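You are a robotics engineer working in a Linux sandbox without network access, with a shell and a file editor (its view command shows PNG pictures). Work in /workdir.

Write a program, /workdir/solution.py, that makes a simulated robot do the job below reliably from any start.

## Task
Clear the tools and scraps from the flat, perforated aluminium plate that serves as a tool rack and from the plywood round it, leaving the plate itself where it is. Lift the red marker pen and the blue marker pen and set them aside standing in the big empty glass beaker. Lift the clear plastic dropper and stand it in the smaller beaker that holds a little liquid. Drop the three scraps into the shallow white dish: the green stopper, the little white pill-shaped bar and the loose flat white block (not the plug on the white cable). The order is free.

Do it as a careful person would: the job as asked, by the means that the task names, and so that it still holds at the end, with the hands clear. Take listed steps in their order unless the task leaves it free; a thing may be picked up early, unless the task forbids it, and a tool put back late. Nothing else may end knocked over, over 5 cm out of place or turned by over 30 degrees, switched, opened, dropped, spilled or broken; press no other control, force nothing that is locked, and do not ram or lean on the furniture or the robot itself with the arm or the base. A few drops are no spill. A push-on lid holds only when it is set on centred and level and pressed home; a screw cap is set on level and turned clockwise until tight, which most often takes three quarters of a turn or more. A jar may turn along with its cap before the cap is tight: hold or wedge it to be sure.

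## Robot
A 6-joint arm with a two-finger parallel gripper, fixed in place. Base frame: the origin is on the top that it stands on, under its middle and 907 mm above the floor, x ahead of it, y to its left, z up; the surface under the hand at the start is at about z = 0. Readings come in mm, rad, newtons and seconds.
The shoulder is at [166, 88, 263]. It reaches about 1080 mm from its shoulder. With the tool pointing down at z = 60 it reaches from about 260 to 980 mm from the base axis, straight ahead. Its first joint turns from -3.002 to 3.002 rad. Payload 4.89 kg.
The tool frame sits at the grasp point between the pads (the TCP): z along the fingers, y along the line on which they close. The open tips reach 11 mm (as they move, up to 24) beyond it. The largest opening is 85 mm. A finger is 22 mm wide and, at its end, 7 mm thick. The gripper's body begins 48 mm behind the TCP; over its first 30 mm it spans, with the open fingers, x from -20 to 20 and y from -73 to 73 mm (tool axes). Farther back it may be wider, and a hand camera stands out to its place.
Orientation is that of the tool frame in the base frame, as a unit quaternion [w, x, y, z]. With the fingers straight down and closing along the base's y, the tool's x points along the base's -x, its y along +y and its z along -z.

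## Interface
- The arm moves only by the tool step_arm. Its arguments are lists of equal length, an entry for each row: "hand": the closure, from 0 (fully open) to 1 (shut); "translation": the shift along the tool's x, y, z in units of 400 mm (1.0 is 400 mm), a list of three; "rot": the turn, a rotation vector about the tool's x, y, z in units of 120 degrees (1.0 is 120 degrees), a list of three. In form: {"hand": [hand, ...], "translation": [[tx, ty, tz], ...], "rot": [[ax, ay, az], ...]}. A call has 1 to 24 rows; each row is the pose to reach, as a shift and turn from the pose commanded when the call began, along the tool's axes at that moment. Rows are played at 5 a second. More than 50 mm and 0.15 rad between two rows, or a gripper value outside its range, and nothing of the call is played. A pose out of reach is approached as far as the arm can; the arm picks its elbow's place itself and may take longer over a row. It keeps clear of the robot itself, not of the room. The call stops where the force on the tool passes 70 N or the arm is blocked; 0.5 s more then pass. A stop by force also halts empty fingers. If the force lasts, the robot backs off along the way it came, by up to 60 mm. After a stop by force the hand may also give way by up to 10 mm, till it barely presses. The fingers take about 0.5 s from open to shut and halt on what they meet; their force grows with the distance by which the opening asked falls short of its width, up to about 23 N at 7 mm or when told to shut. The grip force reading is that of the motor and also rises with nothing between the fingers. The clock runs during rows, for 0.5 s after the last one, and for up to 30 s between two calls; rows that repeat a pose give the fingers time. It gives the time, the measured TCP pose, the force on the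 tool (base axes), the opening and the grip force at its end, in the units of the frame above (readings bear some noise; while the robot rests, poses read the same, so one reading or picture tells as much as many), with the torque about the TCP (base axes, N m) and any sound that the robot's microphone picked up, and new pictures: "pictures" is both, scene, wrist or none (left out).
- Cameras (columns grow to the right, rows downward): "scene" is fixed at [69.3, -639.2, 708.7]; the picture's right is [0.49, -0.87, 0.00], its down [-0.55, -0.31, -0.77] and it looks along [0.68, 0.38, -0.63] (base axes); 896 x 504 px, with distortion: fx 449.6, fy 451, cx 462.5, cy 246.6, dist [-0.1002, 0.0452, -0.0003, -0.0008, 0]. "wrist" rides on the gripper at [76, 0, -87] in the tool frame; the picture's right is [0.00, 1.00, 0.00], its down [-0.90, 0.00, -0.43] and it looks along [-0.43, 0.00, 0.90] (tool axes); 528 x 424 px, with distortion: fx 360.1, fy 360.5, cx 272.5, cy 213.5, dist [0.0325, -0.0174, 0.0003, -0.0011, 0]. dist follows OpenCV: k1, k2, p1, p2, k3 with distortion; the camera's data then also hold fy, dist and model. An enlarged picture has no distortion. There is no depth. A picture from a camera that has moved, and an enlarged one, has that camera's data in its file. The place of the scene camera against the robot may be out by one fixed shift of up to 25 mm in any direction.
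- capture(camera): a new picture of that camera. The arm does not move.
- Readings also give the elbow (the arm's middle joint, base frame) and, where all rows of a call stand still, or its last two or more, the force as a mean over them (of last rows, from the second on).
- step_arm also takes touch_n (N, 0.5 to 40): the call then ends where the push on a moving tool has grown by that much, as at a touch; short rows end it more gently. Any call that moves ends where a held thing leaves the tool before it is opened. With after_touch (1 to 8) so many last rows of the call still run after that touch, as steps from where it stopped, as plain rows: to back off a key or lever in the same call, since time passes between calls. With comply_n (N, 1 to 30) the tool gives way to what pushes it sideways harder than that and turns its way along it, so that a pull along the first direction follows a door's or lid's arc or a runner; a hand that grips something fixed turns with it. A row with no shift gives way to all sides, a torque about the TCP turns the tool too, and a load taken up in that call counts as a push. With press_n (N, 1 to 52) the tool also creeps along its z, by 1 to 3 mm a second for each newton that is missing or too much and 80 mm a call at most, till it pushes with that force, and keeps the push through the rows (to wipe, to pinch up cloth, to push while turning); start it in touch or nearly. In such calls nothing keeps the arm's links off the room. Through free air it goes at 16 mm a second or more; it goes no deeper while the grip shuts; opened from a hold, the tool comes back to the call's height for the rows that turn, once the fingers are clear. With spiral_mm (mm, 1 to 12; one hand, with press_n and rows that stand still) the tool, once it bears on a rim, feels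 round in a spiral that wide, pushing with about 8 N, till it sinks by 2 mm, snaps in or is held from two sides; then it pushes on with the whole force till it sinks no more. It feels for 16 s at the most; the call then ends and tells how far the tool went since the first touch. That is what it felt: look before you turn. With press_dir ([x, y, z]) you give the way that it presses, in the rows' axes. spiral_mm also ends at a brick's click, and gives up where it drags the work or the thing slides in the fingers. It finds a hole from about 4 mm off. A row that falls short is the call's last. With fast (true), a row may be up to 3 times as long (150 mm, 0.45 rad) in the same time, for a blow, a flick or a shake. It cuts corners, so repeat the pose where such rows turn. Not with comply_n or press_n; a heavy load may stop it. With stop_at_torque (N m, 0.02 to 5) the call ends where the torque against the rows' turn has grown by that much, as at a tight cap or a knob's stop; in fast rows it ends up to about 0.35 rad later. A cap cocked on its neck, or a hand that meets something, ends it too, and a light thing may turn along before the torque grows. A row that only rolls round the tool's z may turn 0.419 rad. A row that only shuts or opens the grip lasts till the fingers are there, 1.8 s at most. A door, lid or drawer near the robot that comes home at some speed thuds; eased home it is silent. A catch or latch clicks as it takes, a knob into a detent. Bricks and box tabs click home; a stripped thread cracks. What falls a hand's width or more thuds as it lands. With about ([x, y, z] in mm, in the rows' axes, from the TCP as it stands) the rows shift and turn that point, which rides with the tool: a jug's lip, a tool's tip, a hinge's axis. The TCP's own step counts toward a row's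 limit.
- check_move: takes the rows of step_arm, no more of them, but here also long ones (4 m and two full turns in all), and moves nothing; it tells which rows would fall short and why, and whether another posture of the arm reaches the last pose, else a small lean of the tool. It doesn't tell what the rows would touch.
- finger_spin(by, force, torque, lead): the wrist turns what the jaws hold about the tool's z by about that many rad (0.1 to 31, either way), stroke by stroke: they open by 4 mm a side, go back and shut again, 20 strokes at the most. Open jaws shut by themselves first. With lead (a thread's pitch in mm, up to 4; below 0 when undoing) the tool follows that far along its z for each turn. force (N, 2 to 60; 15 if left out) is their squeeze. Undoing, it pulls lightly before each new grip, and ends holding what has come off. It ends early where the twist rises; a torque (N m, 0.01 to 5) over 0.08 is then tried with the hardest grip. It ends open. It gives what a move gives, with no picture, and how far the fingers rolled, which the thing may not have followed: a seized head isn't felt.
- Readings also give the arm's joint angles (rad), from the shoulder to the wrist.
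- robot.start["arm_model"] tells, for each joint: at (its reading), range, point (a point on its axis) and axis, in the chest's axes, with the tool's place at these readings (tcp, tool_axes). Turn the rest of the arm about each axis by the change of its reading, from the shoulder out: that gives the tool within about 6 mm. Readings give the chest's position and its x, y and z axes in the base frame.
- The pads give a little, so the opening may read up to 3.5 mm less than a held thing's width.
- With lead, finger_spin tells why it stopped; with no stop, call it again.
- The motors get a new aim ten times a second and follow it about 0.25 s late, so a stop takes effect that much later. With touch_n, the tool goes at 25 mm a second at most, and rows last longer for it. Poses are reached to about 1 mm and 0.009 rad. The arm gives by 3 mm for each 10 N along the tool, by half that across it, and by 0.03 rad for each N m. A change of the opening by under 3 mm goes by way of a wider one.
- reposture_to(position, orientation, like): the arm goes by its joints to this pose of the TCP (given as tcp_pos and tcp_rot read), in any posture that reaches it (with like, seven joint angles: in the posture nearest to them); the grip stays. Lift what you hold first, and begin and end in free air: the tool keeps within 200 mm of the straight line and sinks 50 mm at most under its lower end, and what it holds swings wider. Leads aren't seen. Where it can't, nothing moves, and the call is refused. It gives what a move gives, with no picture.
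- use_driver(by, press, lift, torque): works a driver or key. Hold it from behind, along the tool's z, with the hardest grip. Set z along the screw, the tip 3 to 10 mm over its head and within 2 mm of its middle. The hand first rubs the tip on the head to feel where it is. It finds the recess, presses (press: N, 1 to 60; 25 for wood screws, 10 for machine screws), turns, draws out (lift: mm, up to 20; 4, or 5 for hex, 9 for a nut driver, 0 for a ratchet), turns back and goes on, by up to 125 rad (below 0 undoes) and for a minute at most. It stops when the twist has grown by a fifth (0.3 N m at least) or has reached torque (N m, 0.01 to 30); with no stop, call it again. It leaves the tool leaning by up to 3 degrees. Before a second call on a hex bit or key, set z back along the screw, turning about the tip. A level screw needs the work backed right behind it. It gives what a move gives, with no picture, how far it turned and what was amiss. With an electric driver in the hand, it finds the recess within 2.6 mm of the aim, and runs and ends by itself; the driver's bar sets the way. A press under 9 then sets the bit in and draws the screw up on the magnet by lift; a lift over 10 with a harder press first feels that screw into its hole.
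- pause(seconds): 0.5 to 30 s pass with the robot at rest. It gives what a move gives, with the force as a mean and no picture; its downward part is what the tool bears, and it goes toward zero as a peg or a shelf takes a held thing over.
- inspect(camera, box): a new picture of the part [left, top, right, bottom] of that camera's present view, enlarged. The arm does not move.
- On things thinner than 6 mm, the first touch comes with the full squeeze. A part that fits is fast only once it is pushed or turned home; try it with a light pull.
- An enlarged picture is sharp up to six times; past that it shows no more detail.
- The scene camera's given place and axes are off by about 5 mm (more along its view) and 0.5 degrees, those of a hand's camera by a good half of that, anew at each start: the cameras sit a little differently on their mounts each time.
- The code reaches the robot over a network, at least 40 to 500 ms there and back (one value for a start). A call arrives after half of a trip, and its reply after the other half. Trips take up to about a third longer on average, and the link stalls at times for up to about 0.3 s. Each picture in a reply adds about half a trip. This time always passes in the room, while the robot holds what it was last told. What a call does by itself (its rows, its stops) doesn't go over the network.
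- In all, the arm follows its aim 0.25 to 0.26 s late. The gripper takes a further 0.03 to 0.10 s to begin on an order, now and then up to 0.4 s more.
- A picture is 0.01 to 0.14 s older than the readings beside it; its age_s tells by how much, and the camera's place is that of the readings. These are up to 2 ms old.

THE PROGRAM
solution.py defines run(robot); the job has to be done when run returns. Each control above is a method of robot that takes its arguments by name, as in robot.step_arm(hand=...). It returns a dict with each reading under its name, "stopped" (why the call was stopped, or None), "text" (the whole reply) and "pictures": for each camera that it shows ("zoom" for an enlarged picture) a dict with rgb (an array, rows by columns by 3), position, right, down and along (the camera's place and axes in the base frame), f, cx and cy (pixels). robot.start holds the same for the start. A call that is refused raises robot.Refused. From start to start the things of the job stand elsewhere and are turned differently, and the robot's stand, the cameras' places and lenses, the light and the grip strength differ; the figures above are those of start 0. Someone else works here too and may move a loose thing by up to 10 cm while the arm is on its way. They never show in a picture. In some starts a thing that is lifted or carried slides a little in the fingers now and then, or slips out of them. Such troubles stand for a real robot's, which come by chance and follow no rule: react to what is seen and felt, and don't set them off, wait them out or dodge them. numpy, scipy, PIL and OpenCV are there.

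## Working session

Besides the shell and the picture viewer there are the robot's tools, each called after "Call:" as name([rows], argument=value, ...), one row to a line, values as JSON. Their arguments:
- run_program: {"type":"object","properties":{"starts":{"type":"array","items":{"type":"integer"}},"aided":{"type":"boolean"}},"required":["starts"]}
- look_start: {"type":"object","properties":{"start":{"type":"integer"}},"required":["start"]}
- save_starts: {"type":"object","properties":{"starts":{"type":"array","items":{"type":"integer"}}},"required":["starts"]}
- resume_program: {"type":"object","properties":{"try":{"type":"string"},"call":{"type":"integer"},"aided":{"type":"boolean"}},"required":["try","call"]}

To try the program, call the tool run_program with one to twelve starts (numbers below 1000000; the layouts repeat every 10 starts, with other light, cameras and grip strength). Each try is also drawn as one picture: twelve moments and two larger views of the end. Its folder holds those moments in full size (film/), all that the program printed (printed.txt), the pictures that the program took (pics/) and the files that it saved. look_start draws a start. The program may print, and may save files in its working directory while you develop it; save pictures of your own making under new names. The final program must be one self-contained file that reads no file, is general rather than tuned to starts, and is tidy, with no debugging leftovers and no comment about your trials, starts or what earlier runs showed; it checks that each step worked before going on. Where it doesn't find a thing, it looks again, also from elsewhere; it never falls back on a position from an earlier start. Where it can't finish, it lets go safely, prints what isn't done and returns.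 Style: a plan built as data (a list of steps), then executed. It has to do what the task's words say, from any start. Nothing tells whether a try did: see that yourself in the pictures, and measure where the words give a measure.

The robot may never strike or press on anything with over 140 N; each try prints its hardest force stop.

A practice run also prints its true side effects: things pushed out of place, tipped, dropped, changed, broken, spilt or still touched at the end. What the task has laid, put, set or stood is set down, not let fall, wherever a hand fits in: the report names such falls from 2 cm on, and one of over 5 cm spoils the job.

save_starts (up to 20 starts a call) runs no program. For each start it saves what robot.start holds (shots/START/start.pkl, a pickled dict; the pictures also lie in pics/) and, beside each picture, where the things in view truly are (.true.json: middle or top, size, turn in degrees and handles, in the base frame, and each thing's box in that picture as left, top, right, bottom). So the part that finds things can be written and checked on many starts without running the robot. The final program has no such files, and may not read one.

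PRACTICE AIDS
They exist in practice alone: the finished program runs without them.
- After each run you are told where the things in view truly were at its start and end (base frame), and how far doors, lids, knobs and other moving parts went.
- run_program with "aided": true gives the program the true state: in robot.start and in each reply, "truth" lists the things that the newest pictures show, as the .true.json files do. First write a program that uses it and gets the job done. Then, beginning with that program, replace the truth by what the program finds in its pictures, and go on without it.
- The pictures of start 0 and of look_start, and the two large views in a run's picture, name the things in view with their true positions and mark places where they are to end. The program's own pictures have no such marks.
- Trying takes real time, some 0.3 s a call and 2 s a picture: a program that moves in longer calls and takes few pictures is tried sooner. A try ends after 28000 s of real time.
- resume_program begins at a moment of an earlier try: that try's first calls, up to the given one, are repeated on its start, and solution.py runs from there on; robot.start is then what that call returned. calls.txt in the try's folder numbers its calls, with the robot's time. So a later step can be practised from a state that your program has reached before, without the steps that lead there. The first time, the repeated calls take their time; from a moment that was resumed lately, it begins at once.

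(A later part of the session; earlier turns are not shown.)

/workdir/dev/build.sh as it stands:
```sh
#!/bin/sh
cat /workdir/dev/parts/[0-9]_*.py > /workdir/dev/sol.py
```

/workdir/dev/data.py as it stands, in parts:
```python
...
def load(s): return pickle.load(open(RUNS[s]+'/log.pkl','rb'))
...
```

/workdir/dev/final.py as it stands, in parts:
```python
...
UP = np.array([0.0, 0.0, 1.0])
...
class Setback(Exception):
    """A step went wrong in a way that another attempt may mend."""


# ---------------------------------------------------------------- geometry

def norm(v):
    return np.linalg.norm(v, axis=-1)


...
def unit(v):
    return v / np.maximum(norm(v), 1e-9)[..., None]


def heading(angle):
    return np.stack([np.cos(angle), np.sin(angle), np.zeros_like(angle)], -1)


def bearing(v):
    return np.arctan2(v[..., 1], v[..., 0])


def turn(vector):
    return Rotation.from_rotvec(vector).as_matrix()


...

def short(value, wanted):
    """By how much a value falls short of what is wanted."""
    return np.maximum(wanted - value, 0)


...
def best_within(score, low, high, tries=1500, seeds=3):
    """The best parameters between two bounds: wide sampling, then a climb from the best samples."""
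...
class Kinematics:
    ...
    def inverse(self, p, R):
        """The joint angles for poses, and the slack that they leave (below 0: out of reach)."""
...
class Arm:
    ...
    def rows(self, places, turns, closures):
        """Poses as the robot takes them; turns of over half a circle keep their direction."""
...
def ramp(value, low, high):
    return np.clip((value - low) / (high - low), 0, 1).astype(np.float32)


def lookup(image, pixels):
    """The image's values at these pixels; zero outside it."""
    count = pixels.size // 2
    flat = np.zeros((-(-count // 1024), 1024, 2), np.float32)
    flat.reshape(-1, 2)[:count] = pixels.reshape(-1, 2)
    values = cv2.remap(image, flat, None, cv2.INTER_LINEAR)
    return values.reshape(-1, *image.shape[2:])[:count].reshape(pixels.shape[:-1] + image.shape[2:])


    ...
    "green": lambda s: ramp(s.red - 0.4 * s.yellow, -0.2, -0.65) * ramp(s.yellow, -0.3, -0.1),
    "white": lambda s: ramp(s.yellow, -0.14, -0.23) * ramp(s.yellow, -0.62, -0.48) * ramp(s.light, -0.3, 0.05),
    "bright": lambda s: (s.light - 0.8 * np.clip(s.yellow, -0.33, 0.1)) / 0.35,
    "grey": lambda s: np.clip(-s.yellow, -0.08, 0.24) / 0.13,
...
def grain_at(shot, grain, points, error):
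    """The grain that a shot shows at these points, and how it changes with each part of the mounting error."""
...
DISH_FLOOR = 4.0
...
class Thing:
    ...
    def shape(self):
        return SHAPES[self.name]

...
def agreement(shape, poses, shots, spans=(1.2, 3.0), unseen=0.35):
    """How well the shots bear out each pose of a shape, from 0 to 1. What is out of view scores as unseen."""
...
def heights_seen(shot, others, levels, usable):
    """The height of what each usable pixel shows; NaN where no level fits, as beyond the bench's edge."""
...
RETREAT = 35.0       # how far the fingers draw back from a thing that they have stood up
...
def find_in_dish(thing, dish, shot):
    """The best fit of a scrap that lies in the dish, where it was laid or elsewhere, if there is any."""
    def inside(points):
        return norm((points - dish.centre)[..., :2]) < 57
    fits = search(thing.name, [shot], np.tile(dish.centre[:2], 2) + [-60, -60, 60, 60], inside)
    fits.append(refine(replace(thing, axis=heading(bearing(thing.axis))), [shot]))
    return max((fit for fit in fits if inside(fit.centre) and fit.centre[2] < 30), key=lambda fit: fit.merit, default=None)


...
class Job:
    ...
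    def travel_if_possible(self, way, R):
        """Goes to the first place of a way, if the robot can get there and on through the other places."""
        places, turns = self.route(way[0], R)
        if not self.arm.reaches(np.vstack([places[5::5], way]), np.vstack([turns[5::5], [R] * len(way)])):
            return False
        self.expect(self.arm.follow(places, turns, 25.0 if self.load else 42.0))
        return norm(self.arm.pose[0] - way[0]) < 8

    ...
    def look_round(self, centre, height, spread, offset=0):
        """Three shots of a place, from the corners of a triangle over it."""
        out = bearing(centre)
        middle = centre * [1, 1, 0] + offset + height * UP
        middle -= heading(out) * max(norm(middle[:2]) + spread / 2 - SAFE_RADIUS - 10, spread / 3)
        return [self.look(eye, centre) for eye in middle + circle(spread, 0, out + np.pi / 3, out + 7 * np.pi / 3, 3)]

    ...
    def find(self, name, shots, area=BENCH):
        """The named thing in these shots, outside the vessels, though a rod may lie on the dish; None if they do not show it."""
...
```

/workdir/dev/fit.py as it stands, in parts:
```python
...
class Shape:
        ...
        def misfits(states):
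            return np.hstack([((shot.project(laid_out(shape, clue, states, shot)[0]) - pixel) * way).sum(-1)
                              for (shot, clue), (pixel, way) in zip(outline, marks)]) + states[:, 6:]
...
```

```bash
cd /workdir/dev; awk 'length>130 {print FILENAME": "FNR": "length": "$0}' final.py; echo; awk 'length>120' final.py | wc -l; cat strip.py; cat ed.py; grep -n "except Setback" -A4 parts/6_job.py; cat /workdir/runs/014_start30/notes.txt 2>/dev/null | cut -c1-200 | head -120
```

```text
final.py: 245: 132:             return "would fall short" not in self.robot.check_move(**self.rows(places, turns, [self.closure] * len(places)))["text"]
final.py: 309: 133:     "wood": lambda s: ramp(s.yellow, -0.17, -0.09) * ramp(s.yellow, 0.35, 0.25) * ramp(s.red, -0.15, -0.08) * ramp(s.red, 0.3, 0.15),
final.py: 318: 138:     "veil": lambda s: ramp(s.yellow, -0.06, -0.13) * ramp(s.yellow, -0.3, -0.24) * ramp(s.light, 0.25, 0.08) * ramp(s.light, -0.6, -0.35),
final.py: 407: 135:         table = np.hstack([grain_at(shot, grain, grid[cells], error) for shot, grain, cells in zip(shots, grains, seen) if len(cells)])
final.py: 642: 133:             state = state - slack * np.linalg.solve(weighted @ slopes.T + np.eye(7), weighted @ misfits[0] + (state - start) / slack)
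final.py: 770: 132:     views = [heights_seen(shot, sorted(shots, key=lambda other: norm(other.eye - shot.eye))[1:4], levels, usable) for shot in shots]
final.py: 956: 143:         values, value = best_within(score, (-free, -free, 0, -free, -free, azimuth - 0.4), (free, free, 12, free, free, azimuth + 0.4), 900, 1)
final.py: 999: 140:         found = [agreement(shape, (local @ R.T + [p, 0 * p]).reshape(-1, 6), [shot], unseen=0.15) for shot in shots for p, R in [shot.hand]]
final.py: 1041: 132:         joints, slack = self.arm.kinematics.inverse(middle + unit(inward) * min(norm(inward) / 2, norm(last - first) / 4), turns[1])
final.py: 1088: 145:             self.things[fallen.name] = Thing(fallen.name, fallen.centre * [1, 1, 0] + UP * fallen.shape.levels[0], heading(bearing(fallen.axis)))
final.py: 1121: 136:             effort = abs(joints - self.arm.joints).sum(1) if azimuth is None else -np.cos(azimuths - bearing(eye) - np.radians(azimuth))
final.py: 1154: 141:             return np.all([np.isfinite(grid[:, 0])] + [norm((grid - thing.centre)[:, :2]) > thing.shape.size[0] / 2 for thing in vessels], 0)
final.py: 1180: 133:         thing = last and self.find(name, self.look_round(last.centre, 400, 70), np.tile(last.centre[:2], 2) + [-170, -170, 170, 170])
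final.py: 1328: 136:             p = dish.centre * [1, 1, 0] + turn(UP * out) @ [*step.spot, DISH_FLOOR + self.load.shape.size[2] / 2] - R @ self.load.centre
final.py: 1344: 133:             if placing.cost < 40 and self.travel_if_possible([*placing.way, placing.way[-1] - RETREAT * placing.R[:, 2]], placing.R):

44
import re,ast
s=open('/workdir/dev/sol.py').read()
s=s[:s.index('\n\ndef note(')]
s=''.join(l for l in s.splitlines(True) if not re.search(r'\b(note|dump)\(',l))
ast.parse(s); open('/workdir/dev/final.py','w').write(s.rstrip('\n')+'\n')
import re
def sub(f,a,b,cnt=1):
    s=open('/workdir/dev/parts/'+f).read(); assert a in s,(f,a); open('/workdir/dev/parts/'+f,'w').write(s.replace(a,b,cnt))
def method(f,name,new,indent='    '):
    s=open('/workdir/dev/parts/'+f).read()
    m=re.search(r'^%sdef %s\(.*?(?=^%s(?:def |# ---|@)|^\S|\Z)'%(indent,name,indent),s,re.S|re.M) if indent else re.search(r'^def %s\(.*?(?=^(?:def |class |# ---|@)|\Z)'%name,s,re.S|re.M)
    assert m,name
    old=m.group(0); tail=old[len(old.rstrip('\n')):]
    open('/workdir/dev/parts/'+f,'w').write(s[:m.start()]+(new.strip('\n')+tail if new else '')+s[m.end():])
399:            except Setback as setback:
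400-                print(f"While recovering: {setback}")
401-
402-    def carry_out(self, step, limit):
403-        """One attempt at a step, ending with a look at whether it worked."""
--
416:        except Setback as setback:
417-            note("SETBACK", step.thing, setback)
418-            self.troubles[step.thing] = setback
419-            self.make_safe()
420-
--
426:            except Setback as setback:
427-                print(f"The {place} could not be checked again: {setback}.")
428-                self.make_safe()
429-
430-    @property
[29 54s] find dish [(array([ 692., -425.,   10.]), 0.82, 0.82), (array([341.,  -5.,  10.]), 0.37, 0.37), (array([ 702., -432.,   10.]), 0.35, 0.35)]
[29 54s] find big beaker [(array([ 569., -553.,   48.]), 0.86, 0.86), (array([930., -35.,  48.]), 0.46, 0.46), (array([931., -31.,  48.]), 0.46, 0.46)]
[29 54s] find small beaker [(array([ 531., -458.,   36.]), 0.68, 0.68), (array([ 814., -267.,   36.]), 0.44, 0.44), (array([ 833., -247.,   36.]), 0.42, 0.42)]
[29 54s] find red pen [(array([ 640., -148.,   18.]), 0.74, 0.74), (array([ 657., -166.,   14.]), 0.25, 0.25), (array([579., -86.,  32.]), 0.22, 0.22)]
[29 54s] find blue pen [(array([ 878., -305.,   20.]), 0.7, 0.7), (array([ 878., -305.,   20.]), 0.69, 0.7), (array([ 878., -305.,   20.]), 0.67, 0.7)]
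[29 54s] find dropper [(array([ 738., -240.,    8.]), 0.73, 0.73), (array([ 738., -240.,    8.]), 0.73, 0.73), (array([ 885., -132.,   16.]), 0.42, 0.44)]
[29 54s] find stopper [(array([ 748., -115.,    8.]), 0.66, 0.66), (array([ 748., -115.,    8.]), 0.66, 0.66)]
[29 54s] find block [(array([ 516., -287.,    4.]), 0.92, 0.92), (array([ 878., -304.,   19.]), 0.44, 0.44), (array([ 668., -178.,   11.]), 0.36, 0.36)]
[29 54s] find bar [(array([ 852., -302.,   16.]), 0.86, 0.86), (array([ 621., -463.,    5.]), 0.6, 0.59), (array([ 535., -366.,    4.]), 0.59, 0.59)]
[39 97s] examine stopper [ 747.6 -115.6    9.5] [ 1.   -0.02 -0.  ] 0.88 0.77
[39 97s] grasp stopper [ 747.  -115.8   38.5] [ 1.   -0.01  0.02] [ 0.02  0.01 -1.  ] gap 26.1 sink 6.9 enough 0.9 cost 0.0 (-9.200000000000001, 9.200000000000001, 13, False, 0, 0.0, 0.0)
[43 111s] hover stopper [ 0.2 -0.4  0. ] 0.89 of 0.88 gap 26.1
[46 119s] lowered, no touch
[47 121s] shut 14.0 29.9 [0.3, 0.0, 0.3] tipz 7.5
[52 132s] over dish [-0.4  1.   0. ] 0.62
[54 137s] lowered 9.2 [-0.9, 0.7, 0.8] 14.0
[61 147s] sight dish [ 692.5 -424.8    9.5] [0.5 0.4 0. ] 0.73
[61 147s] confirm stopper (array([ 666., -432.,   17.]), array([-0.85,  0.52,  0.  ]), 0.83, 0.82)
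[71 158s] examine block [ 516.  -286.2    4.1] [0.81 0.59 0.  ] 0.95 0.94
[71 158s] grasp block [ 515.9 -286.2   28.4] [ 0.81  0.59 -0.  ] [-0.  0. -1.] gap 33.0 sink 5.7 enough 1.0 cost 0.0 (-16.0, 16.0, 20, False, 0, 0.0, 0.0)
[75 172s] hover block [ 0.4 -0.4  0. ] 0.99 of 0.95 gap 33.0
[78 180s] lowered, no touch
[79 188s] shut 20.0 29.8 [-0.5, 1.2, 5.6] tipz -0.3
[83 194s]   STOPPED stopped in row 8: the held thing left the tool; the commanded pose is now the measured one
[83 194s] SETBACK block it slipped out of the fingers
[94 209s] examine bar [ 852.  -301.6   16.9] [0.96 0.26 0.  ] 0.9 0.81
[94 209s] grasp bar [ 850.7 -294.4   39.4] [-0.57  0.82  0.  ] [-0.  0. -1.] gap 41.4 sink 5.1 enough 1.0 cost 12.6 (-7, 7, 25, True, 0, 5.0, 0.0)
[94 209s] SETBACK bar there is too little room for the fingers
[105 230s] examine blue pen [ 878.1 -303.9   20.3] [-0.74 -0.67  0.01] 0.89 0.74
[105 230s] grasp blue pen [ 836.2 -341.4   43.5] [-0.71 -0.64 -0.28] [ 0.21  0.18 -0.96] gap 29.7 sink 4.7 enough -1.3 cost 0.4 (30, 54, 16.6, False, -1, 0.0, 0.28)
[110 248s] hover blue pen [ 1.  -0.2 -0.3] 0.89 of 0.89 gap 30.1
[113 256s] lowered, no touch
[114 258s] shut 16.7 29.1 [-1.0, 0.5, 1.0] tipz 11.2
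[119 267s] sight big beaker [ 569.5 -552.8   47.5] [0.2 0.2 0. ] 0.86
[119 267s] placing [[ 535. -574.  238.] [ 535. -574.  210.] [ 534. -575.  192.] [ 558. -559.  126.]] [-0.57 -0.52 -0.63] [-0.32 -0.22  0.92] 1.7
[130 282s] in hand [-49.3  -0.   32.4] [ 0.96  0.   -0.28] -> [-49.1   0.   32.3] [ 0.96  0.   -0.29] 0.64 False
[132 291s] lowered 8.8 [-0.8, -0.2, 0.3] 16.7
[140 304s] sight big beaker [ 569.6 -552.6   47.5] [0.1 0.2 0. ] 0.81
[149 319s] confirm blue pen (array([ 548., -561.,   70.]), array([-0.12, -0.26,  0.96]), 0.34, 0.34)
[159 334s] examine red pen [ 639.8 -148.3   19.4] [ 0.68 -0.71 -0.17] 0.86 0.74
[159 334s] grasp red pen [ 676.9 -189.    33.3] [ 0.63 -0.65 -0.43] [-0.25  0.35 -0.9 ] gap 29.8 sink 2.3 enough -1.2 cost 0.4 (30, 54, 16.6, False, -1, 0.0, 0.28)
[163 344s] hover red pen [ 0.6 -0.4 -0.6] 0.88 of 0.86 gap 30.1
[166 351s] lowered, no touch
[167 354s] shut 16.7 28.4 [0.2, -0.4, 0.8] tipz 3.1
[172 363s] sight big beaker [ 568.7 -552.5   47.5] [-0.9  0.1  0. ] 0.82
[172 363s] placing [[ 586. -577.  284.] [ 586. -577.  209.] [ 592. -576.  190.] [ 587. -554.  125.]] [-0.15 -0.82 -0.55] [ 0.07 -0.32  0.95] 2.3
[183 377s] in hand [-45.1   0.   33.7] [ 0.96 -0.   -0.27] -> [-44.9   0.7  33.6] [ 0.96 -0.01 -0.27] 0.64 False
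[184 384s] lowered 56.1 [0.6, 0.6, 0.4] 16.7
[189 393s] sight big beaker [ 569.5 -552.8   47.5] [ 0.8 -0.3  0. ] 0.81
[189 393s] placing [[ 548. -552.  285.] [ 548. -552.  209.] [ 546. -546.  190.] [ 559. -535.  125.]] [-0.18 -0.87 -0.46] [-0.18 -0.16  0.97] 2.7
[200 407s] in hand [-44.9   0.7  33.6] [ 0.96 -0.01 -0.27] -> [-45.    0.3  33.5] [ 0.96 -0.   -0.27] 0.65 False
[203 420s] lowered 8.9 [-1.0, 0.0, 0.9] 16.7
[211 432s] sight big beaker [ 567.6 -553.1   47.5] [-1.9 -0.3  0. ] 0.82
[220 446s] confirm blue pen (array([ 549., -554.,   70.]), array([-0.18, -0.27,  0.95]), 0.34, 0.34)
[220 446s] confirm red pen (array([ 561., -547.,   70.]), array([-0.21, -0.14,  0.97]), 0.41, 0.41)
[230 462s] examine dropper [ 738.7 -240.1    8.3] [-0.45  0.89  0.05] 0.9 0.83
[230 462s] grasp dropper [ 765.8 -295.3   28.7] [ 0.43 -0.84 -0.35] [-0.16  0.31 -0.94] gap 21.9 sink 4.6 enough -1.4 cost 3.0 (-63, -45, 12.7, False, 1, 0.0, 0.38)
[234 470s] hover dropper [-0.7 -0.2  0.6] 0.93 of 0.9 gap 21.6
[237 478s] lowered 2.5 [-0.7, -0.2, 1.2] 21.6
[239 481s] shut 13.0 27.5 [0.4, -1.0, 0.1] tipz 0.6
[244 490s] sight small beaker [ 532.8 -457.4   36.5] [1.7 0.2 0. ] 0.68
[244 490s] placing [[ 514. -505.  226.] [ 514. -505.  198.] [ 515. -504.  181.] [ 524. -481.  136.]] [-0.28 -0.64 -0.71] [ 0.18  0.43 -0.88] 1.4
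[255 504s] in hand [-49.9  -0.   38.6] [-0.95 -0.    0.3 ] -> [-51.4   0.2  38.5] [-0.95 -0.    0.3 ] 0.74 False
[257 513s] lowered 7.8 [-0.3, -0.2, 0.7] 13.0
[265 525s] sight small beaker [ 532.9 -457.7   36.5] [ 0.1 -0.3  0. ] 0.67
[274 537s] confirm dropper (array([ 525., -478.,   74.]), array([ 0.21,  0.47, -0.86]), 0.71, 0.71)
[284 550s] examine block [ 548.2 -325.3    2. ] [0.7  0.71 0.  ] 0.18 0.18
[293 560s] find block [(array([ 511., -288.,    4.]), 0.94, 0.94), (array([ 543., -210.,    6.]), 0.37, 0.35), (array([ 530., -210.,    8.]), 0.32, 0.28)]
[302 571s] examine block [ 511.6 -287.7    4. ] [ 0.72  0.69 -0.  ] 0.96 0.93
[302 571s] grasp block [ 511.5 -287.7   28.3] [-0.72 -0.69 -0.  ] [ 0.  0. -1.] gap 33.0 sink 5.7 enough 1.0 cost 0.0 (-16.0, 16.0, 20, False, 0, 0.0, 0.0)
[306 580s] hover block [-0.4  0.1  0. ] 0.98 of 0.96 gap 33.3
[309 588s] lowered 0.8 [0.6, -0.3, 0.9] 33.3
[311 592s] shut 19.9 30.0 [-0.2, -0.3, 0.8] tipz -0.0
[316 600s] over dish [-0.6  0.4  0. ] 0.59
[318 605s] lowered 7.2 [0.4, -0.6, 0.0] 19.9
[325 615s] sight dish [ 692.3 -424.6    9.5] [-0.2  0.2  0. ] 0.73
[325 615s] confirm stopper (array([ 665., -432.,   17.]), array([-0.85,  0.52, -0.  ]), 0.83, 0.82)
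[325 615s] confirm block (array([ 712., -437.,    3.]), array([-0.85,  0.52, -0.  ]), 0.8, 0.8)
[335 631s] examine bar [ 852.2 -301.6   16.4] [0.96 0.26 0.  ] 0.9 0.82
[335 631s] grasp bar [ 850.1 -302.3   40.7] [-0.96 -0.27 -0.04] [ 0.04  0.02 -1.  ] gap 21.4 sink 5.6 enough 0.7 cost 0.8 (-10, 10, 8.5, False, 0, 0.0, 0.0)
[339 643s] hover bar [ 0.5 -0.1 -0. ] 0.96 of 0.9 gap 21.2
[342 651s] lowered 0.9 [-0.1, 0.1, 0.5] 21.2
[344 655s] shut 8.7 30.2 [0.2, 0.0, -0.1] tipz 12.2
[349 662s] over dish [-1.2  0.7  0. ] 0.59
[351 668s] lowered 7.2 [-0.1, 0.0, 0.2] 8.7
[358 678s] sight dish [ 692.5 -424.5    9.5] [0.2 0.1 0. ] 0.71
[358 678s] confirm stopper (array([ 666., -432.,   17.]), array([-0.85,  0.52, -0.  ]), 0.83, 0.82)
[358 678s] confirm block (array([ 712., -437.,    4.]), array([-0.85,  0.53, -0.  ]), 0.8, 0.8)
[358 678s] confirm bar (array([ 687., -399.,   -4.]), array([ 0.86, -0.52,  0.  ]), 0.75, 0.71)
[361 681s] sight dish [ 692.4 -424.5    9.5] [-0.1  0.1  0. ] 0.74
[361 681s] confirm stopper (array([ 665., -431.,   18.]), array([-0.85,  0.52, -0.  ]), 0.83, 0.82)
[361 681s] confirm block (array([ 712., -437.,    4.]), array([-0.85,  0.53, -0.  ]), 0.78, 0.77)
[361 681s] confirm bar (array([ 687., -399.,   -4.]), array([ 0.86, -0.52,  0.  ]), 0.76, 0.71)
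[364 685s] sight big beaker [ 568.1 -552.6   47.5] [0.5 0.5 0. ] 0.82
[373 702s] confirm blue pen (array([ 549., -555.,   70.]), array([-0.18, -0.27,  0.95]), 0.34, 0.34)
[373 702s] confirm red pen (array([ 561., -547.,   70.]), array([-0.21, -0.15,  0.97]), 0.41, 0.41)
[376 707s] sight small beaker [ 532.9 -457.8   36.5] [-0.1 -0.1  0. ] 0.68
[385 719s] confirm dropper (array([ 525., -479.,   75.]), array([ 0.21,  0.46, -0.86]), 0.7, 0.7)
[385 719s] PRINT All things are in their places.
```

```bash
cd /workdir/dev; cp final.py final_014.py; cp -r parts parts_014; cat > wrap1.py <<'EOF'
import glob
def sub(a,b):
    hits=[f for f in sorted(glob.glob('/workdir/dev/parts/*.py')) if a in open(f).read()]
    assert len(hits)==1,(hits,a)
    s=open(hits[0]).read(); assert s.count(a)==1,a
    open(hits[0],'w').write(s.replace(a,b))
sub('''        try:
            return "would fall short" not in self.robot.check_move(**self.rows(places, turns, [self.closure] * len(places)))["text"]
''','''        rows = self.rows(places, turns, [self.closure] * len(places))
        try:
            return "would fall short" not in self.robot.check_move(**rows)["text"]
''')
sub('''    "wood": lambda s: ramp(s.yellow, -0.17, -0.09) * ramp(s.yellow, 0.35, 0.25) * ramp(s.red, -0.15, -0.08) * ramp(s.red, 0.3, 0.15),
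''','''    "wood": lambda s: band(s.yellow, -0.17, -0.09, 0.25, 0.35) * band(s.red, -0.15, -0.08, 0.15, 0.3),
''')
sub('''    "white": lambda s: ramp(s.yellow, -0.14, -0.23) * ramp(s.yellow, -0.62, -0.48) * ramp(s.light, -0.3, 0.05),
''','''    "white": lambda s: band(s.yellow, -0.62, -0.48, -0.23, -0.14) * ramp(s.light, -0.3, 0.05),
''')
sub('''    "veil": lambda s: ramp(s.yellow, -0.06, -0.13) * ramp(s.yellow, -0.3, -0.24) * ramp(s.light, 0.25, 0.08) * ramp(s.light, -0.6, -0.35),
''','''    "veil": lambda s: band(s.yellow, -0.3, -0.24, -0.13, -0.06) * band(s.light, -0.6, -0.35, 0.08, 0.25),
''')
sub('''def lookup(image, pixels):''','''def band(value, start, low, high, end):
    """One between low and high, fading to zero at start and end."""
    return ramp(value, start, low) * ramp(value, end, high)


def lookup(image, pixels):''')
sub('''        table = np.hstack([grain_at(shot, grain, grid[cells], error) for shot, grain, cells in zip(shots, grains, seen) if len(cells)])
''','''        table = np.hstack([grain_at(shot, grain, grid[cells], error)
                           for shot, grain, cells in zip(shots, grains, seen) if len(cells)])
''')
sub('''            state = state - slack * np.linalg.solve(weighted @ slopes.T + np.eye(7), weighted @ misfits[0] + (state - start) / slack)
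''','''            pull = weighted @ misfits[0] + (state - start) / slack
            state = state - slack * np.linalg.solve(weighted @ slopes.T + np.eye(7), pull)
''')
sub('''    views = [heights_seen(shot, sorted(shots, key=lambda other: norm(other.eye - shot.eye))[1:4], levels, usable) for shot in shots]
''','''    views = [heights_seen(shot, sorted(shots, key=lambda other: norm(other.eye - shot.eye))[1:4], levels, usable)
             for shot in shots]
''')
sub('''        values, value = best_within(score, (-free, -free, 0, -free, -free, azimuth - 0.4), (free, free, 12, free, free, azimuth + 0.4), 900, 1)
''','''        values, value = best_within(score, (-free, -free, 0, -free, -free, azimuth - 0.4),
                                    (free, free, 12, free, free, azimuth + 0.4), 900, 1)
''')
sub('''        found = [agreement(shape, (local @ R.T + [p, 0 * p]).reshape(-1, 6), [shot], unseen=0.15) for shot in shots for p, R in [shot.hand]]
''','''        found = [agreement(shape, (local @ R.T + [p, 0 * p]).reshape(-1, 6), [shot], unseen=0.15)
                 for shot in shots for p, R in [shot.hand]]
''')
sub('''        joints, slack = self.arm.kinematics.inverse(middle + unit(inward) * min(norm(inward) / 2, norm(last - first) / 4), turns[1])
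''','''        via = middle + unit(inward) * min(norm(inward) / 2, norm(last - first) / 4)
        joints, slack = self.arm.kinematics.inverse(via, turns[1])
''')
sub('''            self.things[fallen.name] = Thing(fallen.name, fallen.centre * [1, 1, 0] + UP * fallen.shape.levels[0], heading(bearing(fallen.axis)))
''','''            below = fallen.centre * [1, 1, 0] + UP * fallen.shape.levels[0]
            self.things[fallen.name] = Thing(fallen.name, below, heading(bearing(fallen.axis)))
''')
sub('''            effort = abs(joints - self.arm.joints).sum(1) if azimuth is None else -np.cos(azimuths - bearing(eye) - np.radians(azimuth))
''','''            if azimuth is None:
                effort = abs(joints - self.arm.joints).sum(1)
            else:
                effort = -np.cos(azimuths - bearing(eye) - np.radians(azimuth))
''')
sub('''            return np.all([np.isfinite(grid[:, 0])] + [norm((grid - thing.centre)[:, :2]) > thing.shape.size[0] / 2 for thing in vessels], 0)
''','''            outside = [norm((grid - thing.centre)[:, :2]) > thing.shape.size[0] / 2 for thing in vessels]
            return np.all([np.ones(len(grid), bool), *outside], 0)
''')
sub('''        thing = last and self.find(name, self.look_round(last.centre, 400, 70), np.tile(last.centre[:2], 2) + [-170, -170, 170, 170])
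''','''        thing = last and self.find(name, self.look_round(last.centre, 400, 70), square_round(last.centre, 170))
''')
sub('''np.tile(dish.centre[:2], 2) + [-60, -60, 60, 60]''','''square_round(dish.centre, 60)''')
sub('''def short(value, wanted):''','''def square_round(centre, reach):
    return np.append(centre[:2] - reach, centre[:2] + reach)


def short(value, wanted):''')
sub('''            p = dish.centre * [1, 1, 0] + turn(UP * out) @ [*step.spot, DISH_FLOOR + self.load.shape.size[2] / 2] - R @ self.load.centre
''','''            spot = dish.centre * [1, 1, 0] + turn(UP * out) @ [*step.spot, DISH_FLOOR + self.load.shape.size[2] / 2]
            p = spot - R @ self.load.centre
''')
sub('''            if placing.cost < 40 and self.travel_if_possible([*placing.way, placing.way[-1] - RETREAT * placing.R[:, 2]], placing.R):
''','''            drawn_back = placing.way[-1] - RETREAT * placing.R[:, 2]
            if placing.cost < 40 and self.travel_if_possible([*placing.way, drawn_back], placing.R):
''')
sub('''    """A step went wrong in a way that another attempt may mend."""
''','''    """A step went wrong in a way that another attempt may mend."""


MISHAPS = (Setback, ValueError, IndexError, cv2.error)  # the others come from fits to pictures that show too little
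''')
import re
f='/workdir/dev/parts/6_job.py'; s=open(f).read(); print(s.count('except Setback as setback')); open(f,'w').write(s.replace('except Setback as setback','except MISHAPS as setback'))
EOF
python wrap1.py && ./build.sh && python strip.py && awk 'length>130' final.py | wc -l; diff final_014.py final.py | head -150; python -m pyflakes final.py 2>&1 | head
```

```text
3
0
47a48,50
> MISHAPS = (Setback, ValueError, IndexError, cv2.error)  # the others come from fits to pictures that show too little
> 
> 
90a94,97
> def square_round(centre, reach):
>     return np.append(centre[:2] - reach, centre[:2] + reach)
> 
> 
243a251
>         rows = self.rows(places, turns, [self.closure] * len(places))
245c253
<             return "would fall short" not in self.robot.check_move(**self.rows(places, turns, [self.closure] * len(places)))["text"]
---
>             return "would fall short" not in self.robot.check_move(**rows)["text"]
297a306,310
> def band(value, start, low, high, end):
>     """One between low and high, fading to zero at start and end."""
>     return ramp(value, start, low) * ramp(value, end, high)
> 
> 
309c322
<     "wood": lambda s: ramp(s.yellow, -0.17, -0.09) * ramp(s.yellow, 0.35, 0.25) * ramp(s.red, -0.15, -0.08) * ramp(s.red, 0.3, 0.15),
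---
>     "wood": lambda s: band(s.yellow, -0.17, -0.09, 0.25, 0.35) * band(s.red, -0.15, -0.08, 0.15, 0.3),
315c328
<     "white": lambda s: ramp(s.yellow, -0.14, -0.23) * ramp(s.yellow, -0.62, -0.48) * ramp(s.light, -0.3, 0.05),
---
>     "white": lambda s: band(s.yellow, -0.62, -0.48, -0.23, -0.14) * ramp(s.light, -0.3, 0.05),
318c331
<     "veil": lambda s: ramp(s.yellow, -0.06, -0.13) * ramp(s.yellow, -0.3, -0.24) * ramp(s.light, 0.25, 0.08) * ramp(s.light, -0.6, -0.35),
---
>     "veil": lambda s: band(s.yellow, -0.3, -0.24, -0.13, -0.06) * band(s.light, -0.6, -0.35, 0.08, 0.25),
407c420,421
<         table = np.hstack([grain_at(shot, grain, grid[cells], error) for shot, grain, cells in zip(shots, grains, seen) if len(cells)])
---
>         table = np.hstack([grain_at(shot, grain, grid[cells], error)
>                            for shot, grain, cells in zip(shots, grains, seen) if len(cells)])
642c656,657
<             state = state - slack * np.linalg.solve(weighted @ slopes.T + np.eye(7), weighted @ misfits[0] + (state - start) / slack)
---
>             pull = weighted @ misfits[0] + (state - start) / slack
>             state = state - slack * np.linalg.solve(weighted @ slopes.T + np.eye(7), pull)
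770c785,786
<     views = [heights_seen(shot, sorted(shots, key=lambda other: norm(other.eye - shot.eye))[1:4], levels, usable) for shot in shots]
---
>     views = [heights_seen(shot, sorted(shots, key=lambda other: norm(other.eye - shot.eye))[1:4], levels, usable)
>              for shot in shots]
956c972,973
<         values, value = best_within(score, (-free, -free, 0, -free, -free, azimuth - 0.4), (free, free, 12, free, free, azimuth + 0.4), 900, 1)
---
>         values, value = best_within(score, (-free, -free, 0, -free, -free, azimuth - 0.4),
>                                     (free, free, 12, free, free, azimuth + 0.4), 900, 1)
967c984
<     fits = search(thing.name, [shot], np.tile(dish.centre[:2], 2) + [-60, -60, 60, 60], inside)
---
>     fits = search(thing.name, [shot], square_round(dish.centre, 60), inside)
999c1016,1017
<         found = [agreement(shape, (local @ R.T + [p, 0 * p]).reshape(-1, 6), [shot], unseen=0.15) for shot in shots for p, R in [shot.hand]]
---
>         found = [agreement(shape, (local @ R.T + [p, 0 * p]).reshape(-1, 6), [shot], unseen=0.15)
>                  for shot in shots for p, R in [shot.hand]]
1041c1059,1060
<         joints, slack = self.arm.kinematics.inverse(middle + unit(inward) * min(norm(inward) / 2, norm(last - first) / 4), turns[1])
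---
>         via = middle + unit(inward) * min(norm(inward) / 2, norm(last - first) / 4)
>         joints, slack = self.arm.kinematics.inverse(via, turns[1])
1088c1107,1108
<             self.things[fallen.name] = Thing(fallen.name, fallen.centre * [1, 1, 0] + UP * fallen.shape.levels[0], heading(bearing(fallen.axis)))
---
>             below = fallen.centre * [1, 1, 0] + UP * fallen.shape.levels[0]
>             self.things[fallen.name] = Thing(fallen.name, below, heading(bearing(fallen.axis)))
1121c1141,1144
<             effort = abs(joints - self.arm.joints).sum(1) if azimuth is None else -np.cos(azimuths - bearing(eye) - np.radians(azimuth))
---
>             if azimuth is None:
>                 effort = abs(joints - self.arm.joints).sum(1)
>             else:
>                 effort = -np.cos(azimuths - bearing(eye) - np.radians(azimuth))
1154c1177,1178
<             return np.all([np.isfinite(grid[:, 0])] + [norm((grid - thing.centre)[:, :2]) > thing.shape.size[0] / 2 for thing in vessels], 0)
---
>             outside = [norm((grid - thing.centre)[:, :2]) > thing.shape.size[0] / 2 for thing in vessels]
>             return np.all([np.ones(len(grid), bool), *outside], 0)
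1180c1204
<         thing = last and self.find(name, self.look_round(last.centre, 400, 70), np.tile(last.centre[:2], 2) + [-170, -170, 170, 170])
---
>         thing = last and self.find(name, self.look_round(last.centre, 400, 70), square_round(last.centre, 170))
1328c1352,1353
<             p = dish.centre * [1, 1, 0] + turn(UP * out) @ [*step.spot, DISH_FLOOR + self.load.shape.size[2] / 2] - R @ self.load.centre
---
>             spot = dish.centre * [1, 1, 0] + turn(UP * out) @ [*step.spot, DISH_FLOOR + self.load.shape.size[2] / 2]
>             p = spot - R @ self.load.centre
1344c1369,1370
<             if placing.cost < 40 and self.travel_if_possible([*placing.way, placing.way[-1] - RETREAT * placing.R[:, 2]], placing.R):
---
>             drawn_back = placing.way[-1] - RETREAT * placing.R[:, 2]
>             if placing.cost < 40 and self.travel_if_possible([*placing.way, drawn_back], placing.R):
1384c1410
<             except Setback as setback:
---
>             except MISHAPS as setback:
1401c1427
<         except Setback as setback:
---
>         except MISHAPS as setback:
1410c1436
<             except Setback as setback:
---
>             except MISHAPS as setback:
python3.13: No module named pyflakes
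```

```bash
cd /workdir/dev; sed -i 's/square_round/area_about/g' parts/*.py; ./build.sh && python strip.py && cp final.py /workdir/solution.py && python -c "
import importlib.util,sys
sp=importlib.util.spec_from_file_location('s','/workdir/solution.py'); m=importlib.util.module_from_spec(sp); sp.loader.exec_module(m); print(m.PLAN)"; grep -nE "open\(|pickle|truth|note\(|dump\(" /workdir/solution.py; wc /workdir/solution.py; df -h /workdir | tail -1
```

```text
[Step(action='lay', thing='stopper', place='dish', spot=(-18, -19)), Step(action='lay', thing='block', place='dish', spot=(20, 0)), Step(action='lay', thing='bar', place='dish', spot=(-18, 19)), Step(action='stand', thing='blue pen', place='big beaker', spot=None), Step(action='stand', thing='red pen', place='big beaker', spot=None), Step(action='stand', thing='dropper', place='small beaker', spot=None)]
 1456  9099 73164 /workdir/solution.py
/dev/vda        252G  4.9G   77G   6% /
```

Call:
run_program(starts=[100,101,102,103,104])

```text
start 100: the program ran to its end; ended at 573 s after 354 calls; force stops 0; side effects: none; picture: runs/015_start100/film.png
truly, at the start (base frame, mm): marker pen middle [639.0, -148.0, 19.0], turned 134.0 degrees; lab beaker middle [571.0, -551.0, 48.0], turned -144.0 degrees; marker pen middle [879.0, -304.0, 21.0], turned 42.0 degrees; dropper middle [737.0, -240.0, 9.0], turned 119.0 degrees; small beaker middle [532.0, -457.0, 37.0], turned -46.0 degrees; green tube stopper middle [747.0, -115.0, 10.0], turned -91.0 degrees; weighing boat middle [693.0, -424.0, 10.0], turned -45.0 degrees; white ptfe spacer middle [517.0, -285.0, 4.0], turned 36.0 degrees; large stir bar middle [853.0, -301.0, 16.0], turned -165.0 degrees; vial cap middle [517.0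, -93.0, 65.0], turned -45.0 degrees; vial cap middle [504.0, -80.0, 65.0], turned -45.0 degrees; open vial middle [407.0, -38.0, 58.0], turned -45.0 degrees
truly, at the end (base frame, mm): marker pen middle [571.0, -555.0, 71.0], turned 37.0 degrees; lab beaker middle [571.0, -552.0, 48.0], turned -145.0 degrees; marker pen middle [555.0, -557.0, 69.0], turned 68.0 degrees; dropper middle [526.0, -475.0, 71.0], turned 75.0 degrees; small beaker middle [532.0, -457.0, 37.0], turned -46.0 degrees; green tube stopper middle [667.0, -432.0, 14.0], turned 58.0 degrees; weighing boat middle [693.0, -424.0, 10.0], turned -45.0 degrees; white ptfe spacer middle [709.0, -436.0, 8.0], turned -32.0 degrees; large stir bar middle [688.0, -400.0, 8.0], turned 148.0 degrees; white data connector middle [623.0, -462.0, 4.0], turned -40.0 degrees; white data cable middle [695.0, -271.0, 6.0]
All things are in their places.

start 101: the program ran to its end; ended at 671 s after 384 calls; force stops 0; side effects: none; picture: runs/015_start101/film.png
truly, at the start (base frame, mm): marker pen middle [675.0, -193.0, 19.0], turned -28.0 degrees; lab beaker middle [338.0, -379.0, 48.0], turned -91.0 degrees; marker pen middle [848.0, -407.0, 15.0], turned -110.0 degrees; dropper middle [811.0, -281.0, 7.0], turned 45.0 degrees; small beaker middle [571.0, -623.0, 37.0], turned 144.0 degrees; green tube stopper middle [816.0, -344.0, 10.0], turned -156.0 degrees; weighing boat middle [728.0, -460.0, 10.0], turned -45.0 degrees; white ptfe spacer middle [669.0, -233.0, 4.0], turned -160.0 degrees; large stir bar middle [870.0, -316.0, 16.0], turned 42.0 degrees; vial cap middle [552.0, -129.0, 65.0], turned -45.0 degrees; vial cap middle [539.0, -116.0, 65.0], turned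 -45.0 degrees; sample vial middle [552.0, -129.0, 49.0], turned -45.0 degrees; sample vial middle [539.0, -116.0, 49.0], turned -45.0 degrees; solvent vial middle [787.0, 114.0, 67.0], turned -45.0 degrees; open vial middle [461.0, -55.0, 58.0], turned -45.0 degrees; solvent vial middle [824.0, 76.0, 67.0], turned -45.0 degrees
truly, at the end (base frame, mm): marker pen middle [356.0, -372.0, 72.0], turned -144.0 degrees; lab beaker middle [338.0, -379.0, 48.0], turned -91.0 degrees; marker pen middle [327.0, -376.0, 72.0], turned 176.0 degrees; dropper middle [560.0, -637.0, 72.0], turned 48.0 degrees; small beaker middle [571.0, -623.0, 37.0], turned 144.0 degrees; green tube stopper middle [701.0, -466.0, 14.0], turned -122.0 degrees; weighing boat middle [728.0, -459.0, 10.0], turned -45.0 degrees; white ptfe spacer middle [745.0, -470.0, 8.0], turned 148.0 degrees; large stir bar middle [724.0, -436.0, 8.0], turned 147.0 degrees; white data connector middle [659.0, -498.0, 4.0], turned -40.0 degrees
All things are in their places.

start 102: the program ran to its end; ended at 596 s after 348 calls; force stops 0; side effects: none; picture: runs/015_start102/film.png
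truly, at the start (base frame, mm): marker pen middle [848.0, -204.0, 21.0], turned 45.0 degrees; lab beaker middle [272.0, -318.0, 48.0], turned 92.0 degrees; marker pen middle [824.0, -336.0, 9.0], turned -102.0 degrees; dropper middle [811.0, -210.0, 7.0], turned 45.0 degrees; small beaker middle [451.0, -572.0, 37.0], turned -56.0 degrees; green tube stopper middle [888.0, -224.0, 22.0], turned -27.0 degrees; weighing boat middle [728.0, -389.0, 10.0], turned -45.0 degrees; white ptfe spacer middle [697.0, -197.0, 4.0], turned -122.0 degrees; large stir bar middle [971.0, -244.0, 4.0], turned -146.0 degrees; vial cap middle [539.0, -45.0, 65.0], turned -45.0 degrees; open vial middle [442.0, -3.0, 58.0], turned -45.0 degrees; vial cap middle [552.0, -58.0, 65.0], turned -45.0 degrees; open vial middle [461.0, 16.0, 58.0], turned -45.0 degrees; sample vial middle [539.0, -45.0, 49.0], turned -45.0 degrees; sample vial middle [552.0, -58.0, 49.0], turned -45.0 degrees; aluminum vial block middle [552.0, -96.0, 33.0], turned -45.0 degrees
truly, at the end (base frame, mm): marker pen middle [273.0, -303.0, 69.0], turned -63.0 degrees; lab beaker middle [271.0, -317.0, 48.0], turned 96.0 degrees; marker pen middle [256.0, -316.0, 69.0], turned -56.0 degrees; dropper middle [438.0, -585.0, 72.0], turned 42.0 degrees; small beaker middle [451.0, -572.0, 37.0], turned -56.0 degrees; green tube stopper middle [702.0, -397.0, 14.0], turned -118.0 degrees; weighing boat middle [729.0, -389.0, 10.0], turned -45.0 degrees; white ptfe spacer middle [746.0, -398.0, 8.0], turned -28.0 degrees; white data connector middle [659.0, -427.0, 4.0], turned -40.0 degrees
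All things are in their places.

start 103: the program ran to its end; ended at 468 s after 330 calls; force stops 0; side effects: none; picture: runs/015_start103/film.png
truly, at the start (base frame, mm): marker pen middle [651.0, -325.0, 9.0], turned -130.0 degrees; lab beaker middle [309.0, -321.0, 48.0], turned 144.0 degrees; marker pen middle [806.0, -366.0, 9.0], turned -43.0 degrees; dropper middle [776.0, -245.0, 7.0], turned 45.0 degrees; small beaker middle [439.0, -609.0, 37.0], turned -140.0 degrees; green tube stopper middle [816.0, -322.0, 10.0], turned -103.0 degrees; weighing boat middle [693.0, -424.0, 10.0], turned -45.0 degrees; white ptfe spacer middle [610.0, -263.0, 4.0], turned 179.0 degrees; large stir bar middle [865.0, -331.0, 16.0], turned 119.0 degrees
truly, at the end (base frame, mm): marker pen middle [310.0, -321.0, 70.0], turned 17.0 degrees; lab beaker middle [309.0, -323.0, 48.0], turned 141.0 degrees; marker pen middle [293.0, -328.0, 70.0], turned 32.0 degrees; dropper middle [425.0, -620.0, 72.0], turned 32.0 degrees; small beaker middle [439.0, -609.0, 37.0], turned -140.0 degrees; green tube stopper middle [667.0, -430.0, 14.0], turned -121.0 degrees; weighing boat middle [693.0, -424.0, 10.0], turned -45.0 degrees; white ptfe spacer middle [709.0, -434.0, 8.0], turned -32.0 degrees; large stir bar middle [687.0, -399.0, 8.0], turned 149.0 degrees; white data connector middle [623.0, -463.0, 4.0], turned -40.0 degrees
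All things are in their places.

start 104: the program ran to its end; ended at 441 s after 317 calls; force stops 0; side effects: none; picture: runs/015_start104/film.png
truly, at the start (base frame, mm): marker pen middle [822.0, -172.0, 18.0], turned -107.0 degrees; lab beaker middle [360.0, -380.0, 48.0], turned -17.0 degrees; marker pen middle [915.0, -341.0, 21.0], turned 45.0 degrees; dropper middle [682.0, -264.0, 7.0], turned -62.0 degrees; small beaker middle [393.0, -544.0, 37.0], turned -46.0 degrees; green tube stopper middle [837.0, -409.0, 10.0], turned -164.0 degrees; weighing boat middle [729.0, -459.0, 10.0], turned -45.0 degrees; white ptfe spacer middle [592.0, -337.0, 4.0], turned 145.0 degrees; large stir bar middle [811.0, -374.0, 4.0], turned 68.0 degrees; vial cap middle [552.0, -128.0, 65.0], turned -45.0 degrees; vial cap middle [539.0, -116.0, 65.0], turned -45.0 degrees; aluminum vial block middle [552.0, -167.0, 33.0], turned -45.0 degrees; open vial middle [461.0, -55.0, 58.0], turned -45.0 degrees; open vial middle [442.0, -74.0, 58.0], turned -45.0 degrees; solvent vial middle [787.0, 114.0, 67.0], turned -45.0 degrees; solvent vial middle [824.0, 77.0, 67.0], turned -45.0 degrees
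truly, at the end (base frame, mm): marker pen middle [349.0, -376.0, 70.0], turned -160.0 degrees; lab beaker middle [360.0, -380.0, 48.0], turned -17.0 degrees; marker pen middle [356.0, -394.0, 69.0], turned 21.0 degrees; dropper middle [382.0, -551.0, 72.0], turned 27.0 degrees; small beaker middle [398.0, -543.0, 37.0], turned -48.0 degrees; green tube stopper middle [702.0, -465.0, 14.0], turned -123.0 degrees; weighing boat middle [729.0, -459.0, 10.0], turned -45.0 degrees; white ptfe spacer middle [745.0, -470.0, 8.0], turned 148.0 degrees; large stir bar middle [723.0, -434.0, 8.0], turned 148.0 degrees; white data connector middle [659.0, -498.0, 4.0], turned -40.0 degrees
All things are in their places.
```

View /workdir/runs/015_start102/film.png

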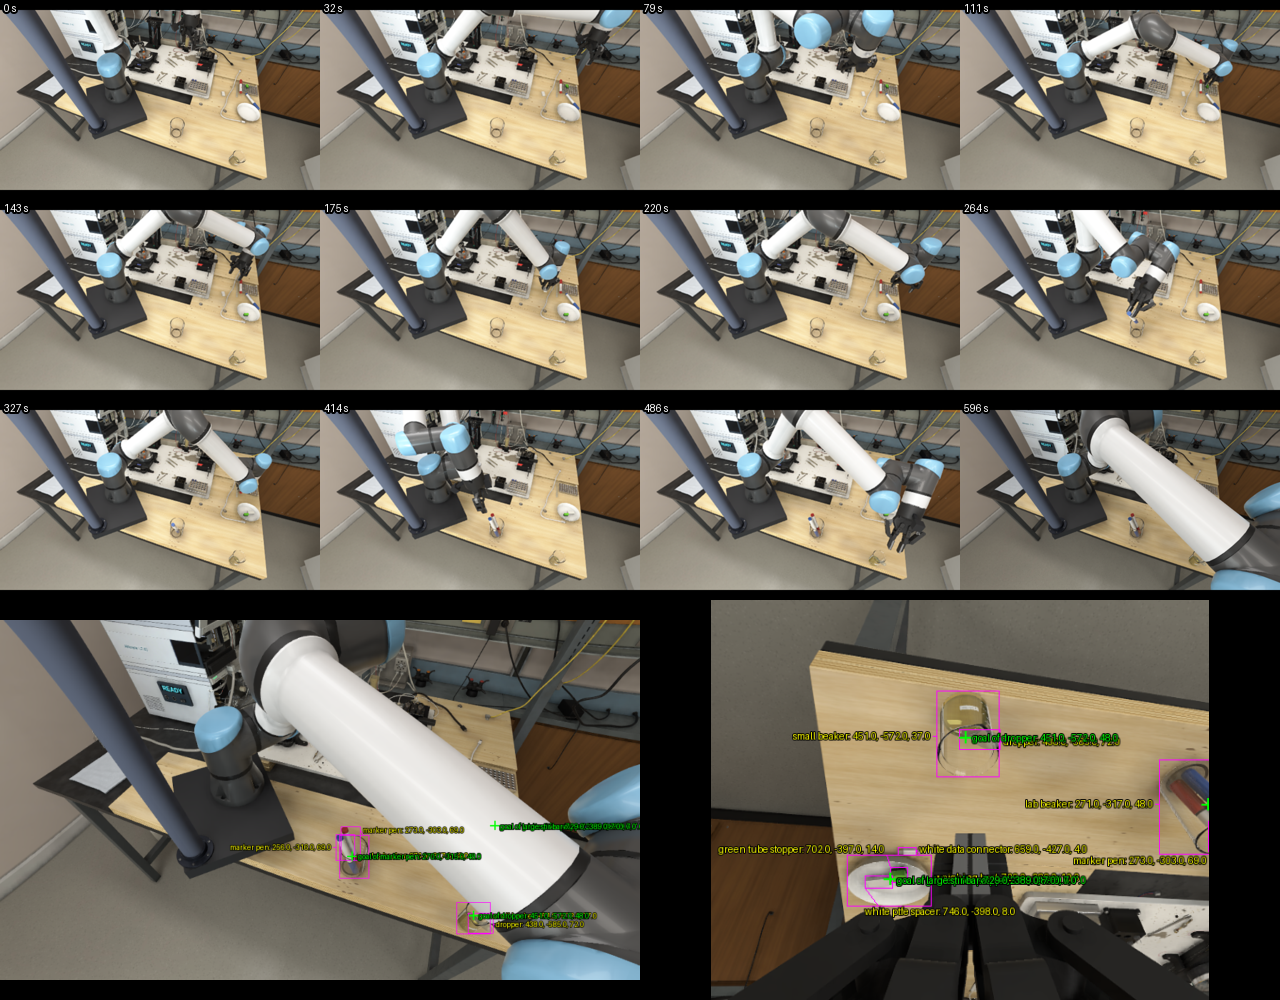

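```bash
cd /workdir/runs/015_start102; ls; ls pics | tail -24; tail -30 calls.txt | cut -c1-150; cat printed.txt
```

```text
calls.txt
film
film.png
pics
printed.txt
solution.py
342_wrist.json
342_wrist.png
346_wrist.json
346_wrist.png
359_wrist.json
359_wrist.png
362_wrist.json
362_wrist.png
365_wrist.json
365_wrist.png
368_wrist.json
368_wrist.png
372_wrist.json
372_wrist.png
375_wrist.json
375_wrist.png
378_wrist.json
378_wrist.png
381_wrist.json
381_wrist.png
384_wrist.json
384_wrist.png
387_wrist.json
387_wrist.png
319 559.1 s check_move
320 560.5 s step_arm
321 560.8 s capture
322 561.7 s check_move
323 563.0 s step_arm
324 563.3 s capture
325 564.2 s check_move
326 567.9 s step_arm
327 568.3 s capture
328 568.8 s check_move
329 570.2 s step_arm
330 570.5 s capture
331 571.0 s check_move
332 573.5 s step_arm
333 574.0 s capture
334 574.6 s check_move
335 576.5 s step_arm
336 576.9 s capture
337 579.2 s check_move
338 583.0 s step_arm
339 583.4 s capture
340 583.9 s check_move
341 587.5 s step_arm
342 587.8 s capture
343 588.4 s check_move
344 591.5 s step_arm
345 591.8 s capture
346 592.3 s check_move
347 595.2 s step_arm
348 595.5 s capture
All things are in their places.
```

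```bash
cd /workdir/runs/015_start102; ls pics/*.png | tail -22; python - <<'EOF'
import glob,cv2,numpy as np
fs=sorted(glob.glob('pics/*_wrist.png'))[-18:]
ims=[]
for f in fs:
    im=cv2.imread(f); cv2.putText(im,f[5:8],(5,25),0,0.9,(0,0,255),2); ims.append(cv2.resize(im,(330,265)))
cv2.imwrite('/tmp/m.png',np.vstack([np.hstack(ims[i:i+6]) for i in range(0,18,6)]))
EOF
sed -n 285,322p calls.txt | cut -c1-200
```

```text
pics/300_wrist.png
pics/311_wrist.png
pics/314_wrist.png
pics/317_wrist.png
pics/320_wrist.png
pics/324_wrist.png
pics/327_wrist.png
pics/331_wrist.png
pics/336_wrist.png
pics/339_wrist.png
pics/342_wrist.png
pics/346_wrist.png
pics/359_wrist.png
pics/362_wrist.png
pics/365_wrist.png
pics/368_wrist.png
pics/372_wrist.png
pics/375_wrist.png
pics/378_wrist.png
pics/381_wrist.png
pics/384_wrist.png
pics/387_wrist.png
285 502.6 s step_arm
286 502.9 s check_move
287 507.8 s step_arm
288 508.1 s capture
289 508.6 s check_move
290 510.3 s step_arm
291 510.6 s capture
292 511.1 s check_move
293 512.8 s step_arm
294 513.1 s capture
295 517.7 s step_arm
296 519.0 s step_arm
297 519.3 s check_move
298 521.1 s step_arm
299 521.4 s capture
300 522.0 s check_move
301 523.6 s step_arm
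302 523.9 s capture
303 524.4 s check_move
304 526.0 s step_arm
305 526.3 s capture
306 531.4 s step_arm
307 531.7 s check_move
308 535.0 s step_arm
309 535.3 s capture
310 536.8 s step_arm
311 539.2 s step_arm
312 542.0 s step_arm
313 548.9 s step_arm
314 550.7 s step_arm
315 552.4 s step_arm
316 552.7 s check_move
317 557.1 s step_arm
318 558.7 s step_arm
319 559.1 s check_move
320 560.5 s step_arm
321 560.8 s capture
322 561.7 s check_move
```

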